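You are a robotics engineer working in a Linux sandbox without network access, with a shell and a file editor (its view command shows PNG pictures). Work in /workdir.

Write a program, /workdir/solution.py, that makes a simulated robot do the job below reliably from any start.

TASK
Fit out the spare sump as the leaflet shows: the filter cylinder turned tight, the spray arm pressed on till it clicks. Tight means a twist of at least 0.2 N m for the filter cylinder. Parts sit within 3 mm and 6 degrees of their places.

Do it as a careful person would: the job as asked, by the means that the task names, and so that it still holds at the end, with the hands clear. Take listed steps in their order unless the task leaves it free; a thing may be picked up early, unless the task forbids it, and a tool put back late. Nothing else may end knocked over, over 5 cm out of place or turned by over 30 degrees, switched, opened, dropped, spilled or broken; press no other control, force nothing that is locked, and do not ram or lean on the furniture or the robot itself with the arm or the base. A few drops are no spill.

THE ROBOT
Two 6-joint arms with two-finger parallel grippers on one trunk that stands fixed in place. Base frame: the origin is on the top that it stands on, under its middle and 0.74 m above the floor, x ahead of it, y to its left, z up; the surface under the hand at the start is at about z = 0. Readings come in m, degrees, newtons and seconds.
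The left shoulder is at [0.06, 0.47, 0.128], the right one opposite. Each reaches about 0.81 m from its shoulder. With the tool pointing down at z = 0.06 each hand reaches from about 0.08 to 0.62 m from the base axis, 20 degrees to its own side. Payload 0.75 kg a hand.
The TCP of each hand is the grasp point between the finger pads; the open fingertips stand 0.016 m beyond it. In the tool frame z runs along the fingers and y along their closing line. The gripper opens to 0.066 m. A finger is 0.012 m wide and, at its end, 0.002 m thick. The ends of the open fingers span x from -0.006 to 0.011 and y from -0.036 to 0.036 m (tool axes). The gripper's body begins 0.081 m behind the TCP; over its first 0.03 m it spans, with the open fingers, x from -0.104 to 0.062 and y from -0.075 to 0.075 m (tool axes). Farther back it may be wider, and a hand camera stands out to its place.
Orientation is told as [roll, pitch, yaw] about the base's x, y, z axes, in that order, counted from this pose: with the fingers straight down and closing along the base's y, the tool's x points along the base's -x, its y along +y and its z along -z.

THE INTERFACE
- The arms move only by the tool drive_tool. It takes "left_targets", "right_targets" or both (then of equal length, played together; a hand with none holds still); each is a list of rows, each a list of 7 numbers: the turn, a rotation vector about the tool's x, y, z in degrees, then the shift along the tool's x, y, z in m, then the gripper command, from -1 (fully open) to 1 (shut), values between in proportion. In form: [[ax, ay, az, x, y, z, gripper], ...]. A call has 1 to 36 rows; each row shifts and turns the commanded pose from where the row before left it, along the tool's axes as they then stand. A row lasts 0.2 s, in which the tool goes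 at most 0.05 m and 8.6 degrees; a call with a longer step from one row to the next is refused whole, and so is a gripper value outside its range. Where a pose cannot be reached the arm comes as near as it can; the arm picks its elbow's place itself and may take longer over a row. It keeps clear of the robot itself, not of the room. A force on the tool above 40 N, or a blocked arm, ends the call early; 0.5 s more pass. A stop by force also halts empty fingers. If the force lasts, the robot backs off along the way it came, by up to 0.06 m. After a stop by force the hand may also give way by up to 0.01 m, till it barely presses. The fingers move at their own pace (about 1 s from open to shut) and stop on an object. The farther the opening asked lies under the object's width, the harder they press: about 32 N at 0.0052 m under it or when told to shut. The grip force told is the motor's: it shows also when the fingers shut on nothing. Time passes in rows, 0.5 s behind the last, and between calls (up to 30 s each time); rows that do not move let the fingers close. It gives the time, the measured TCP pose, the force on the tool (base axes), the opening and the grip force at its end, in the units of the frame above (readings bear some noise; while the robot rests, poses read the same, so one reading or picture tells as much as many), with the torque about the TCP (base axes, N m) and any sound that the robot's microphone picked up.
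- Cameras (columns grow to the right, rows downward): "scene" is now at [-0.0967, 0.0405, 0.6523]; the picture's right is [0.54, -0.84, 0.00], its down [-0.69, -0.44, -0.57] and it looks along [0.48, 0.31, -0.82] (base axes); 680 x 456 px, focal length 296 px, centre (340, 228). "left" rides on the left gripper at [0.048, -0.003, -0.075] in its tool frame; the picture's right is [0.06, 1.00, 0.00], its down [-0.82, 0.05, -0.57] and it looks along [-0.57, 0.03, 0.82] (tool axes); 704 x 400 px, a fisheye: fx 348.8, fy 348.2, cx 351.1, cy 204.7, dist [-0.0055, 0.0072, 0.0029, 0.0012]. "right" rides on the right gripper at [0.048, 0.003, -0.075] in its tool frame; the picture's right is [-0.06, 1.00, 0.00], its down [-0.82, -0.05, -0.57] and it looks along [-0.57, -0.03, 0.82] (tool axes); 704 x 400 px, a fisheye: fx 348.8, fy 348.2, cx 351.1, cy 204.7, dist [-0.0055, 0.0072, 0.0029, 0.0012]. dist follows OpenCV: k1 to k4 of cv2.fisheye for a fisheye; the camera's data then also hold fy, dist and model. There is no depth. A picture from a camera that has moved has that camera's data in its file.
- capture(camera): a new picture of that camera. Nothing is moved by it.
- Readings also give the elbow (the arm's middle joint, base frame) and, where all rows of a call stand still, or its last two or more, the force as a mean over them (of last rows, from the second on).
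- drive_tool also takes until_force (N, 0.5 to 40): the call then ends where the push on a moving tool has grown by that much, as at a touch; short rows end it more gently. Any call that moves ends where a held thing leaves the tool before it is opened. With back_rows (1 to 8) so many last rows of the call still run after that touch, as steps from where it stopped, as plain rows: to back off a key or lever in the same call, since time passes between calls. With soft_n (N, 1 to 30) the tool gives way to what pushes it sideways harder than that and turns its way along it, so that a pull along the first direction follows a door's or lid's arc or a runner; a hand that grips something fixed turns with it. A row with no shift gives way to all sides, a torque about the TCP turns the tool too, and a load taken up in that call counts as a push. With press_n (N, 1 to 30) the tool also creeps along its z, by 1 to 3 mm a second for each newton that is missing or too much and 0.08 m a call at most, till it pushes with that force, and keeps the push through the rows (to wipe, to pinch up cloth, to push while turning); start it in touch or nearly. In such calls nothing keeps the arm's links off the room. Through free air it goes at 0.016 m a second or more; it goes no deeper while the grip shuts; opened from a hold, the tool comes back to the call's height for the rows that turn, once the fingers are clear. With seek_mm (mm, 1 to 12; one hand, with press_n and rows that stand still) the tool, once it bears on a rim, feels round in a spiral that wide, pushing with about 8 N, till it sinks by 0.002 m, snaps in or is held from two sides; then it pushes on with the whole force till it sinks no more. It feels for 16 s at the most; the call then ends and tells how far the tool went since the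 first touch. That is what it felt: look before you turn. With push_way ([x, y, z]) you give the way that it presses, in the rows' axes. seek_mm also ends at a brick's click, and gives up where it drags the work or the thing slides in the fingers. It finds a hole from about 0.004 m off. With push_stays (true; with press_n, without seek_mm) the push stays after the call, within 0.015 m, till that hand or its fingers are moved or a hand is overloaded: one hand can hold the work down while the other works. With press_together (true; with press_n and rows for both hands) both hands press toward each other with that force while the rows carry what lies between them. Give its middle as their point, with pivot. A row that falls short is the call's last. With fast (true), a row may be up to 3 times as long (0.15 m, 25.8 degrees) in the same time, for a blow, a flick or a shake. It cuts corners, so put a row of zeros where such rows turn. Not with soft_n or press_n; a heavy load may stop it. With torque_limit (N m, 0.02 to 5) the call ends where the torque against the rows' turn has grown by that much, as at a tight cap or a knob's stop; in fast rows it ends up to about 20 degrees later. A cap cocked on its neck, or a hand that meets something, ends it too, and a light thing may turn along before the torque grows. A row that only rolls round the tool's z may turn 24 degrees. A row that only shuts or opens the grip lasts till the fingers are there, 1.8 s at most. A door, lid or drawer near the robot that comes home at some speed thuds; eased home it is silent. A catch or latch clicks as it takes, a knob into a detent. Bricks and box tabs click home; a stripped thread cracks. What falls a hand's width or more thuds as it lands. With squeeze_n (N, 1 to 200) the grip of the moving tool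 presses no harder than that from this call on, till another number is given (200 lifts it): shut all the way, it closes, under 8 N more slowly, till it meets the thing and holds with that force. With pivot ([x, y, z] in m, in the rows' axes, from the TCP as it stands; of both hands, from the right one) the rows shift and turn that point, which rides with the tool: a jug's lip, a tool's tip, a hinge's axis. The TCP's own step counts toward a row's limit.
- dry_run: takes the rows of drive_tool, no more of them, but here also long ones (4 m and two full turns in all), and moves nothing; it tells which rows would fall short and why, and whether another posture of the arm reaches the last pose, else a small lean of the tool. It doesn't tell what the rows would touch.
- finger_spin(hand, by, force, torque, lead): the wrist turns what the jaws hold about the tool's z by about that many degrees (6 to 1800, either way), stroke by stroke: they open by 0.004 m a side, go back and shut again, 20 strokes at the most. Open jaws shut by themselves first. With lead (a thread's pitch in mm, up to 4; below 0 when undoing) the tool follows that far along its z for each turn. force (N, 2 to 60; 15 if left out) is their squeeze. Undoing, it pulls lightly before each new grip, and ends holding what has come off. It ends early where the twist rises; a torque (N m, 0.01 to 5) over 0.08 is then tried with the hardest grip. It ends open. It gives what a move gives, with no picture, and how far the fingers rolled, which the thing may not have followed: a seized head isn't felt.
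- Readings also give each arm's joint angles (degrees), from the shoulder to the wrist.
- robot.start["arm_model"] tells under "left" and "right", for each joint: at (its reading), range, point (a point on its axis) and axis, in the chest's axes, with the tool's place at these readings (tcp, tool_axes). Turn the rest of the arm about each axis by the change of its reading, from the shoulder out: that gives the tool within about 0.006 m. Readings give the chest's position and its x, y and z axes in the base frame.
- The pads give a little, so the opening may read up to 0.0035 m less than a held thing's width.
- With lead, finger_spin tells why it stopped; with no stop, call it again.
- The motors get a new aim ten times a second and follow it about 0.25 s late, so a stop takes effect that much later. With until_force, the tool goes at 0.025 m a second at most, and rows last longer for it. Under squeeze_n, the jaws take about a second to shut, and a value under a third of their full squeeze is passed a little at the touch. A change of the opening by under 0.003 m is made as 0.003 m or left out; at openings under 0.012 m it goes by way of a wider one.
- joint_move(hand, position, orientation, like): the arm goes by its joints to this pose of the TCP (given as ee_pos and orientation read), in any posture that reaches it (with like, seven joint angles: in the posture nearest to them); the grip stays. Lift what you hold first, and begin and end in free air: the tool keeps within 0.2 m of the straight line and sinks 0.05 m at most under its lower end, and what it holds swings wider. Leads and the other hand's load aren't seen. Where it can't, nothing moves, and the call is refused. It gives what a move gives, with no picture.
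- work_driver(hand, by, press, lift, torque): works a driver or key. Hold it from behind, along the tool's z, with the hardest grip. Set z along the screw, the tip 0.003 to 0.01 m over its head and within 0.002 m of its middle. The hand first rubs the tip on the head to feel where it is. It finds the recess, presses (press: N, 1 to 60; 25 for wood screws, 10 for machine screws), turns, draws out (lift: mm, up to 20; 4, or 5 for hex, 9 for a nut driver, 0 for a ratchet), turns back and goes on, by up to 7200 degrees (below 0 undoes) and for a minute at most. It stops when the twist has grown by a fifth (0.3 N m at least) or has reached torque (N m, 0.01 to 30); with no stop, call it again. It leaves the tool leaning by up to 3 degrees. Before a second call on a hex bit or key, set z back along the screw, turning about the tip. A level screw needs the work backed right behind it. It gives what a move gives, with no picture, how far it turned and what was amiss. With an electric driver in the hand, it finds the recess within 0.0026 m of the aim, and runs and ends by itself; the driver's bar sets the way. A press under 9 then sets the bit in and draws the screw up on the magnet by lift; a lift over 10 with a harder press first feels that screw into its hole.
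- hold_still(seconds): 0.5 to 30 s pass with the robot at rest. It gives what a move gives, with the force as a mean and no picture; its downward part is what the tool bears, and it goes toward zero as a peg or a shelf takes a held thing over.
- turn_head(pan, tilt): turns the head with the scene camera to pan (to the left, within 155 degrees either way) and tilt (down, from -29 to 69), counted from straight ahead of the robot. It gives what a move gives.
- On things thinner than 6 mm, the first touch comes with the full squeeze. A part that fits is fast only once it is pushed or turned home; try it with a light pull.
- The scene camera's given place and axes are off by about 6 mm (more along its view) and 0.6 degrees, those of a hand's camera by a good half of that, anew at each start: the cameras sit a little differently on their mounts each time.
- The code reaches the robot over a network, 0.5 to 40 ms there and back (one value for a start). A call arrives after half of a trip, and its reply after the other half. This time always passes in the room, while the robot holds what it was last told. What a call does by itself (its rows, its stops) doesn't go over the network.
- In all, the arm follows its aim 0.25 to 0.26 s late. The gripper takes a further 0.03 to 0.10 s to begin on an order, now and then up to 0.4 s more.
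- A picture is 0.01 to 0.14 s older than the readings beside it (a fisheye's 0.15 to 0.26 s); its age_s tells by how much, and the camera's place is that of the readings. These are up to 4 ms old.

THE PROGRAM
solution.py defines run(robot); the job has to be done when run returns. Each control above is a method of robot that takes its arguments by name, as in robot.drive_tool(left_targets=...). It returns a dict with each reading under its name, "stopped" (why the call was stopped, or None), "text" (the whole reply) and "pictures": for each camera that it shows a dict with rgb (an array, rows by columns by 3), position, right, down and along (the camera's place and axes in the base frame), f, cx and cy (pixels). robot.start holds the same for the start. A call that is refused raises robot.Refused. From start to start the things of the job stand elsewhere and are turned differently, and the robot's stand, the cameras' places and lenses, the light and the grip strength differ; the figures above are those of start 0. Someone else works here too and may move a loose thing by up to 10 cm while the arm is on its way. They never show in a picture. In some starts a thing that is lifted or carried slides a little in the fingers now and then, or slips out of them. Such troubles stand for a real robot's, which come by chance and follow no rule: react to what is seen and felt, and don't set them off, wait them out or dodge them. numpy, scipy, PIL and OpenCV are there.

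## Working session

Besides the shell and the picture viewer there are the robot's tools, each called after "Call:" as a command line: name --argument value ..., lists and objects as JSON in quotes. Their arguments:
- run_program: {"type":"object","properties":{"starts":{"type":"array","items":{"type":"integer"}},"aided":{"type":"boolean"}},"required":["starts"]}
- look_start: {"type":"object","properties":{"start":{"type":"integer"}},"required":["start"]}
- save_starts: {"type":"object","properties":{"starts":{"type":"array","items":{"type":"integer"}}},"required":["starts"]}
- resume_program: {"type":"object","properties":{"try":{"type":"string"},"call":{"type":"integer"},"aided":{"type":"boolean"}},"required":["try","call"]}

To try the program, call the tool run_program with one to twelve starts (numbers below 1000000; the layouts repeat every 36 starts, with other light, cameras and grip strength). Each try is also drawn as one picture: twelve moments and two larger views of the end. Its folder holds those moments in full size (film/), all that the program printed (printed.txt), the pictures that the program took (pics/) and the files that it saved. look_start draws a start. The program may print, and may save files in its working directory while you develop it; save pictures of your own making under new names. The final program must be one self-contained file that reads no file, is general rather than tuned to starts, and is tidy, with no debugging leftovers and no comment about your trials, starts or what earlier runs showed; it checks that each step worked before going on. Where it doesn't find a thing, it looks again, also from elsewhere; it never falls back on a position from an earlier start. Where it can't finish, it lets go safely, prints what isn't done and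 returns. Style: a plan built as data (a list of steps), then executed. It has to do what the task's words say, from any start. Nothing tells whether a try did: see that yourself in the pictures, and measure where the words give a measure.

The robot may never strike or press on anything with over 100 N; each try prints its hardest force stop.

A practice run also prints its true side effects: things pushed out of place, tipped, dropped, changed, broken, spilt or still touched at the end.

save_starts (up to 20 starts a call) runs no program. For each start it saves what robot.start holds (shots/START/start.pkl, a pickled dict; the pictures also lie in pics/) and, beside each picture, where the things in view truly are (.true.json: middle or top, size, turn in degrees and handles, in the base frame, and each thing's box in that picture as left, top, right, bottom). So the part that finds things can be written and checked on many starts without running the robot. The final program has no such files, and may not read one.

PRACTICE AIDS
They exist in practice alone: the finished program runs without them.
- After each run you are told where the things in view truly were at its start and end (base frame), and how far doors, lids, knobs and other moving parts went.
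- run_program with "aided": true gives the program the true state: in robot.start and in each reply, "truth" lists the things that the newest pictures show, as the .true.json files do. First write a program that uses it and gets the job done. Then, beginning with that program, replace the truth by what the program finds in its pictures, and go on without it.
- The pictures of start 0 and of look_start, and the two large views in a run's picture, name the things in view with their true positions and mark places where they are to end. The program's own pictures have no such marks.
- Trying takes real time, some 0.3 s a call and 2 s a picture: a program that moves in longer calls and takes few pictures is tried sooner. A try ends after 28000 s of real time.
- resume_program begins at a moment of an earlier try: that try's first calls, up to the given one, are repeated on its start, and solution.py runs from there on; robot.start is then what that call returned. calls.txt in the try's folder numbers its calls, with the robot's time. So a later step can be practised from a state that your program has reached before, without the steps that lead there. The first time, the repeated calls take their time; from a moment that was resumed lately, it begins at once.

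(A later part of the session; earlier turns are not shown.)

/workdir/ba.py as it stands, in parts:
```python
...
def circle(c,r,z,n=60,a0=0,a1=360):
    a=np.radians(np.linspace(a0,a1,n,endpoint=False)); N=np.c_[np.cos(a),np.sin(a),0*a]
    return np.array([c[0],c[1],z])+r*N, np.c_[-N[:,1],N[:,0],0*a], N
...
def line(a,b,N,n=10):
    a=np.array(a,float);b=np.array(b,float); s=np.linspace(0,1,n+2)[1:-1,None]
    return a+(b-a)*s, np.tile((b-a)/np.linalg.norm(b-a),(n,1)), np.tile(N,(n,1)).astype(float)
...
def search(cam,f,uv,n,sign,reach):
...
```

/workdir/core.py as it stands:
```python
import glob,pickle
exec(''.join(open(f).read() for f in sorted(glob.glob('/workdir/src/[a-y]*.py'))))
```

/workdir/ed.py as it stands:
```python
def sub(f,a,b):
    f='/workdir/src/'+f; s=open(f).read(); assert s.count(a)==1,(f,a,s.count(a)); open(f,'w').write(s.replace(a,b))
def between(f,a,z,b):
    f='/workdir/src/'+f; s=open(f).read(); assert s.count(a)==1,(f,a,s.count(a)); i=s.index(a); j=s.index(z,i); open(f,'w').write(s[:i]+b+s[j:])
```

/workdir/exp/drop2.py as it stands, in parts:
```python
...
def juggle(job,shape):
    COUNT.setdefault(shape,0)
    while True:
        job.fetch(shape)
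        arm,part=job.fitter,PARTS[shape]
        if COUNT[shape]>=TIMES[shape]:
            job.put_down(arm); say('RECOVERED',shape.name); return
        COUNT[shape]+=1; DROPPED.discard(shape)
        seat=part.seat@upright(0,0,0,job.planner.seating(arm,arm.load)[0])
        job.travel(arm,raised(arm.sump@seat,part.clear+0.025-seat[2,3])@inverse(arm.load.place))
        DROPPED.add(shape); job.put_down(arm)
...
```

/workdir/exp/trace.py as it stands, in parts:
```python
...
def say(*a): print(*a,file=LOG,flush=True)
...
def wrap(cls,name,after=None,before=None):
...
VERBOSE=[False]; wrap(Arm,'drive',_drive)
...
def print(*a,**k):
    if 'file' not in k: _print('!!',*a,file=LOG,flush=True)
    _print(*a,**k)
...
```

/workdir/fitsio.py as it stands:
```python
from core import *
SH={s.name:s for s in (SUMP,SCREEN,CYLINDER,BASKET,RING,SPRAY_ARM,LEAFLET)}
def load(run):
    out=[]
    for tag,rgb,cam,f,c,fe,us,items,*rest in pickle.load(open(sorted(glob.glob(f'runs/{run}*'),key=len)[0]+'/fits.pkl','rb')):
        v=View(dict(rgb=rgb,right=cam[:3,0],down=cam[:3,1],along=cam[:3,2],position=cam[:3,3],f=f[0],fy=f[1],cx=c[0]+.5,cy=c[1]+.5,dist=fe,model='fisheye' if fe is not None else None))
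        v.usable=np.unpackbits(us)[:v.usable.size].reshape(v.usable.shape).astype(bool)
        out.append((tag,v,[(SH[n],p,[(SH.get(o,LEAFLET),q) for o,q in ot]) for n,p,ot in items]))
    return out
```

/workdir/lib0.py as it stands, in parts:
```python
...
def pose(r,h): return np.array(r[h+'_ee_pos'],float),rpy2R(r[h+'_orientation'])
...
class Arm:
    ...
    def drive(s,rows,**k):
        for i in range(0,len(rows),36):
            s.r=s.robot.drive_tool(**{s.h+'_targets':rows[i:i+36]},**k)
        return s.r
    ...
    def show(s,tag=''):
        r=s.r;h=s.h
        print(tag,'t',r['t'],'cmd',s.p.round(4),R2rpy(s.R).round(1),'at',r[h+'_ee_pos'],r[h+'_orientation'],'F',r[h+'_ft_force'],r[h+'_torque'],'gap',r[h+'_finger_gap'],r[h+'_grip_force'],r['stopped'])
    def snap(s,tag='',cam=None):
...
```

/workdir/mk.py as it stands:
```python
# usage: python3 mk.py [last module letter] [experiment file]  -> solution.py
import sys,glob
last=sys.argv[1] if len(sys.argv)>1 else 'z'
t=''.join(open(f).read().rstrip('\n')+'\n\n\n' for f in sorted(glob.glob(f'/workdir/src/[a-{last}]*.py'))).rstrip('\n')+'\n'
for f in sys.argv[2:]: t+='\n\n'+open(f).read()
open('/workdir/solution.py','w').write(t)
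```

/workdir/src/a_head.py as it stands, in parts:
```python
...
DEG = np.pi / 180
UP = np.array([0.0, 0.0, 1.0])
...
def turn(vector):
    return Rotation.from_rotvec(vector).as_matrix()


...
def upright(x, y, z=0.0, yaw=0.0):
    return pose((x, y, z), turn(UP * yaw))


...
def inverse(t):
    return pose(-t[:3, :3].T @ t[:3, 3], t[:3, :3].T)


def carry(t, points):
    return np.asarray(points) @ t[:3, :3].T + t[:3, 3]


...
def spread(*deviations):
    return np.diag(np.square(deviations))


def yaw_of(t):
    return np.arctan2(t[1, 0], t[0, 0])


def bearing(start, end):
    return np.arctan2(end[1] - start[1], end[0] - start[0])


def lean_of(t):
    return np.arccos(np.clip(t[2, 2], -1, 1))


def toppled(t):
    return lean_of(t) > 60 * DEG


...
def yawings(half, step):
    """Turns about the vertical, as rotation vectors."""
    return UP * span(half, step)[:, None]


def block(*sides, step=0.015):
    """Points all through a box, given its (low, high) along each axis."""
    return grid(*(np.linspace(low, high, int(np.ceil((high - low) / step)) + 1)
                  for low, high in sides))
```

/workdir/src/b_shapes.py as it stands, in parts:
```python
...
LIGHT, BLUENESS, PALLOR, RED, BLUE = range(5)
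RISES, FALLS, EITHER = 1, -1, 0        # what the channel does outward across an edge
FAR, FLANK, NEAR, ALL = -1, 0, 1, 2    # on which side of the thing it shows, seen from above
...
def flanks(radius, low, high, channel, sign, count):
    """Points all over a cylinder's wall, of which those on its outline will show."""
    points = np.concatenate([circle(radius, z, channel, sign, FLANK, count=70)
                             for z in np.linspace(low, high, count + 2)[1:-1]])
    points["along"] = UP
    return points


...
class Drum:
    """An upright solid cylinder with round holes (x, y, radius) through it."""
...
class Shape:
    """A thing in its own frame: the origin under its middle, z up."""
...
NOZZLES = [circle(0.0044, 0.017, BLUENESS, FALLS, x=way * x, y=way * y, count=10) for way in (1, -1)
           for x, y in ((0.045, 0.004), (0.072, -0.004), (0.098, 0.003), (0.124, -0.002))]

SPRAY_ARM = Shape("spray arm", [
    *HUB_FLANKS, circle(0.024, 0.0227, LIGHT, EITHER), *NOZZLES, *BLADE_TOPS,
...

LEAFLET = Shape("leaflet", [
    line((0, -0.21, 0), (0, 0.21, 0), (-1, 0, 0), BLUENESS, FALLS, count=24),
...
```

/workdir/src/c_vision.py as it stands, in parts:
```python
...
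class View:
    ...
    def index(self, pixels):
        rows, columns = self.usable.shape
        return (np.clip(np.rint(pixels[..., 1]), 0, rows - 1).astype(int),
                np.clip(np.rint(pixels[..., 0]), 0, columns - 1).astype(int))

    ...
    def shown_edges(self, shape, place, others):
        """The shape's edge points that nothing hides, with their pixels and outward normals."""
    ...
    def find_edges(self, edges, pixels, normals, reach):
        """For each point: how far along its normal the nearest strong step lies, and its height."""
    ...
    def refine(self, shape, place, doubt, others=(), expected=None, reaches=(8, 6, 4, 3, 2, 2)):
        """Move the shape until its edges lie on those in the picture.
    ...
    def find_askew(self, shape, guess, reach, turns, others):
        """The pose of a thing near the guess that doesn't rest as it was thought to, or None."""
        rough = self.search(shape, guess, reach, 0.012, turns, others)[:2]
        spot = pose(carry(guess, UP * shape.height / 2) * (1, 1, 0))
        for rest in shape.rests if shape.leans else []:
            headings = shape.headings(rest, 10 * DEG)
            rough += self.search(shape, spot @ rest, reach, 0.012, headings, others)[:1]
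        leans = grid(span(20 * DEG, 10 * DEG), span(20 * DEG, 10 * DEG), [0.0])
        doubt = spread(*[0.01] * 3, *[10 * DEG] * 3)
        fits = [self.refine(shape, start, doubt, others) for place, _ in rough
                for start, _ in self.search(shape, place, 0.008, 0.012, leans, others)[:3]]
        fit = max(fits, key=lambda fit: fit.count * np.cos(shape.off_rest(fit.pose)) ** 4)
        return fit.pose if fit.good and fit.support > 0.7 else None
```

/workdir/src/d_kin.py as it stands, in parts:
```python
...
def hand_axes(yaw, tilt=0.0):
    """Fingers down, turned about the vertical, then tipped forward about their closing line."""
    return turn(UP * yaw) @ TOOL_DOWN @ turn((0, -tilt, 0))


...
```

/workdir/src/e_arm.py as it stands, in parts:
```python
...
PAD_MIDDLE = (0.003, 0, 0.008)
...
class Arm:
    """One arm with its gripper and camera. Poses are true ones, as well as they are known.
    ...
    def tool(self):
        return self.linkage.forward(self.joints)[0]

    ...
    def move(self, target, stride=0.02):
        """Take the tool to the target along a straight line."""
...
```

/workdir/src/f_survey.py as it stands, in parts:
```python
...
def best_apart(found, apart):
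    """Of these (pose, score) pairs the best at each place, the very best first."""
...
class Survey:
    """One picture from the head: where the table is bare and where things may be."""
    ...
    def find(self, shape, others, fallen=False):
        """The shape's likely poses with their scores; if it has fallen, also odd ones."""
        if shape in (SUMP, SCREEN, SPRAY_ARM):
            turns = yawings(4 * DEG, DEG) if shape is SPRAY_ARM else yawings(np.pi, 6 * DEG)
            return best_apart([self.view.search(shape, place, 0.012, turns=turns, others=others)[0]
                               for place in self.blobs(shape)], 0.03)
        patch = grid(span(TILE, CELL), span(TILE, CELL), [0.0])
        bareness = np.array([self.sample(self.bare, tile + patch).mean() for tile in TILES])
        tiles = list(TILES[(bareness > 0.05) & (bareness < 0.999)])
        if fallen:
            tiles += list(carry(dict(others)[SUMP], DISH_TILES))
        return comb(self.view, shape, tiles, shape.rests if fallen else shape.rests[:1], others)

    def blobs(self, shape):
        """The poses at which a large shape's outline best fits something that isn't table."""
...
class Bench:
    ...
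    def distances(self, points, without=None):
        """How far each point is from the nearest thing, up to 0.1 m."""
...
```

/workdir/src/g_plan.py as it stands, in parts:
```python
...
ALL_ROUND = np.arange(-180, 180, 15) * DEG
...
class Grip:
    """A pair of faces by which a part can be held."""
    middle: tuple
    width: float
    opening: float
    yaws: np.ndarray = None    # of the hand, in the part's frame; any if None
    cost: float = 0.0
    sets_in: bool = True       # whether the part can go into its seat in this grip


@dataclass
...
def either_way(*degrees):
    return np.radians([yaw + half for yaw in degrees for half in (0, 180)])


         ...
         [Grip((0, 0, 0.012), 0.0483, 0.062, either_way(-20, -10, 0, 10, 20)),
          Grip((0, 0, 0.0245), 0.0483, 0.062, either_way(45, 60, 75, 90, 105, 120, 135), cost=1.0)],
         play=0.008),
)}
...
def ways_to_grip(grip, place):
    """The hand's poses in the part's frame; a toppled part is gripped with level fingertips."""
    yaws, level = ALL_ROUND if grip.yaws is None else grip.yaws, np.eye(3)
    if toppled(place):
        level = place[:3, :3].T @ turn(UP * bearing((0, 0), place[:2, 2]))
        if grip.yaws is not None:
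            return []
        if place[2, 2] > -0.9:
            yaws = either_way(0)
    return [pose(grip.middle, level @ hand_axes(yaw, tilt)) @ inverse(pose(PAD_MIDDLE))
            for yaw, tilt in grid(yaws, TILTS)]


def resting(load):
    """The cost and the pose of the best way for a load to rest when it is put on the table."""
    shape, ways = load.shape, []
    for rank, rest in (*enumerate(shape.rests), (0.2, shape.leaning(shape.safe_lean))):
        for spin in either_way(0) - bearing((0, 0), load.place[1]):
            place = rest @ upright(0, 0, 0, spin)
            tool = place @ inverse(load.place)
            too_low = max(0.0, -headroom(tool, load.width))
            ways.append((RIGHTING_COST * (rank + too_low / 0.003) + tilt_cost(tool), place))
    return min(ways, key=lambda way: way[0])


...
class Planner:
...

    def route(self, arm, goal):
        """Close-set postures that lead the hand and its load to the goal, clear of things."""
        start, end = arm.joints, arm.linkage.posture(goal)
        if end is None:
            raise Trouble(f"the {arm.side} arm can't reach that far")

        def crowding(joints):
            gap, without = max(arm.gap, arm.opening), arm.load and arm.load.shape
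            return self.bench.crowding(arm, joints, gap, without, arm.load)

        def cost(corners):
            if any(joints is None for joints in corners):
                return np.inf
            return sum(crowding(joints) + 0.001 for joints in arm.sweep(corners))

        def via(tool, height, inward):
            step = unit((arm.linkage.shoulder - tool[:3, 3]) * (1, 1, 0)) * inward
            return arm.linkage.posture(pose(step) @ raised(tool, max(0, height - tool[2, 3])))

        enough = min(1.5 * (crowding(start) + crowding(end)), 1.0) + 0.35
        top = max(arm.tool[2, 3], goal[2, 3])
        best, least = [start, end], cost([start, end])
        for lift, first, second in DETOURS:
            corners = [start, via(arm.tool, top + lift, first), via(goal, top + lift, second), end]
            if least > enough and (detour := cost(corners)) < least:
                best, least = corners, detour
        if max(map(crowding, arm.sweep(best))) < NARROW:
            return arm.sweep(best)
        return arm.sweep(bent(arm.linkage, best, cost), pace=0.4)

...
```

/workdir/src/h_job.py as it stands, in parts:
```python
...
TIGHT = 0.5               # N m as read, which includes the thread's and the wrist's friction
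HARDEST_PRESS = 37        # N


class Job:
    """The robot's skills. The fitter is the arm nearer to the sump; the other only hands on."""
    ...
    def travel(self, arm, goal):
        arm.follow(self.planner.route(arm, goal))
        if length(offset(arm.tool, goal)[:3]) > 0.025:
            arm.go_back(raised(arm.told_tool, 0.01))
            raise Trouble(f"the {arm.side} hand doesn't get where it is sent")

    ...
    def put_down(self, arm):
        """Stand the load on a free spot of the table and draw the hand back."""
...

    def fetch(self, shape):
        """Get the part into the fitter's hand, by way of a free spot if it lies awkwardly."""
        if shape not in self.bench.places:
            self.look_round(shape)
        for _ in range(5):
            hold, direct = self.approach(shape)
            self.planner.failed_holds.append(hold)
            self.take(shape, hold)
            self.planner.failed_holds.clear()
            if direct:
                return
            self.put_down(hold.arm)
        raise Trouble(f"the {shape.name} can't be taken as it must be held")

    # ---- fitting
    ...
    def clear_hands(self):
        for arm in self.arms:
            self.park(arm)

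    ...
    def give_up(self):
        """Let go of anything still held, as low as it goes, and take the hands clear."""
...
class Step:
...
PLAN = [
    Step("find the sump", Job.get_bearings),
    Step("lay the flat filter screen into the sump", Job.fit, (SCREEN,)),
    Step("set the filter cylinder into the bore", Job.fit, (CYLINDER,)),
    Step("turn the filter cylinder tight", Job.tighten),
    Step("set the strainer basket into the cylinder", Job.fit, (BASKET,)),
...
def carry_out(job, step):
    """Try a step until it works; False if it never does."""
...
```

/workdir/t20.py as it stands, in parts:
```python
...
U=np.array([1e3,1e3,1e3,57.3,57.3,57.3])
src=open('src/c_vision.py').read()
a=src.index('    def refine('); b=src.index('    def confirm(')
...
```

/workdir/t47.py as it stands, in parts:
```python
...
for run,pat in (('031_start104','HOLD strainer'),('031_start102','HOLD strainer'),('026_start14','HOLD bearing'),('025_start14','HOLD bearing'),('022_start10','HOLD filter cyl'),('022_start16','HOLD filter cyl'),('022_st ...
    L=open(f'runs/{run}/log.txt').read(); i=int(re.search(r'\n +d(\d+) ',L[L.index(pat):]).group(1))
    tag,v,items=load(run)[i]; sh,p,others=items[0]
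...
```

View /workdir/v/a.png

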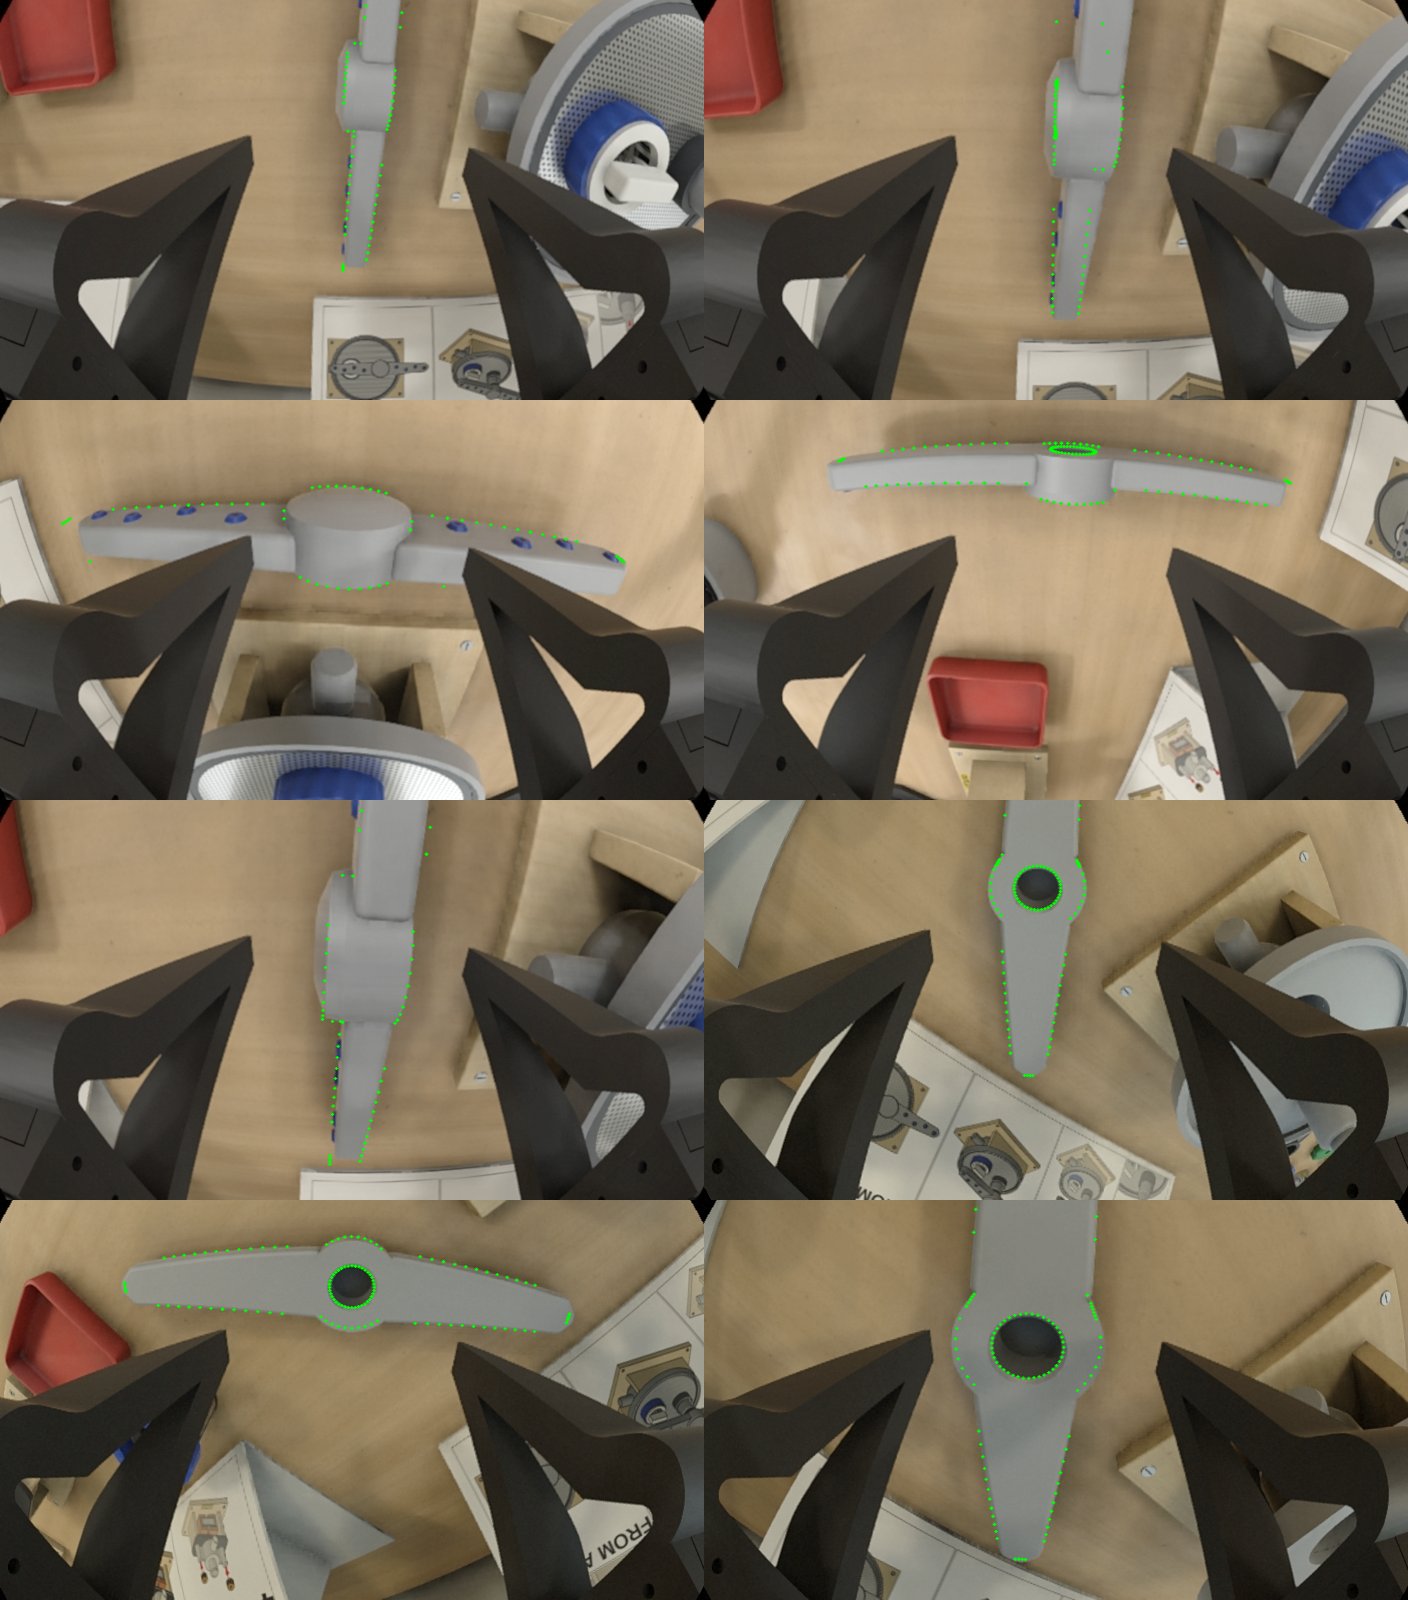

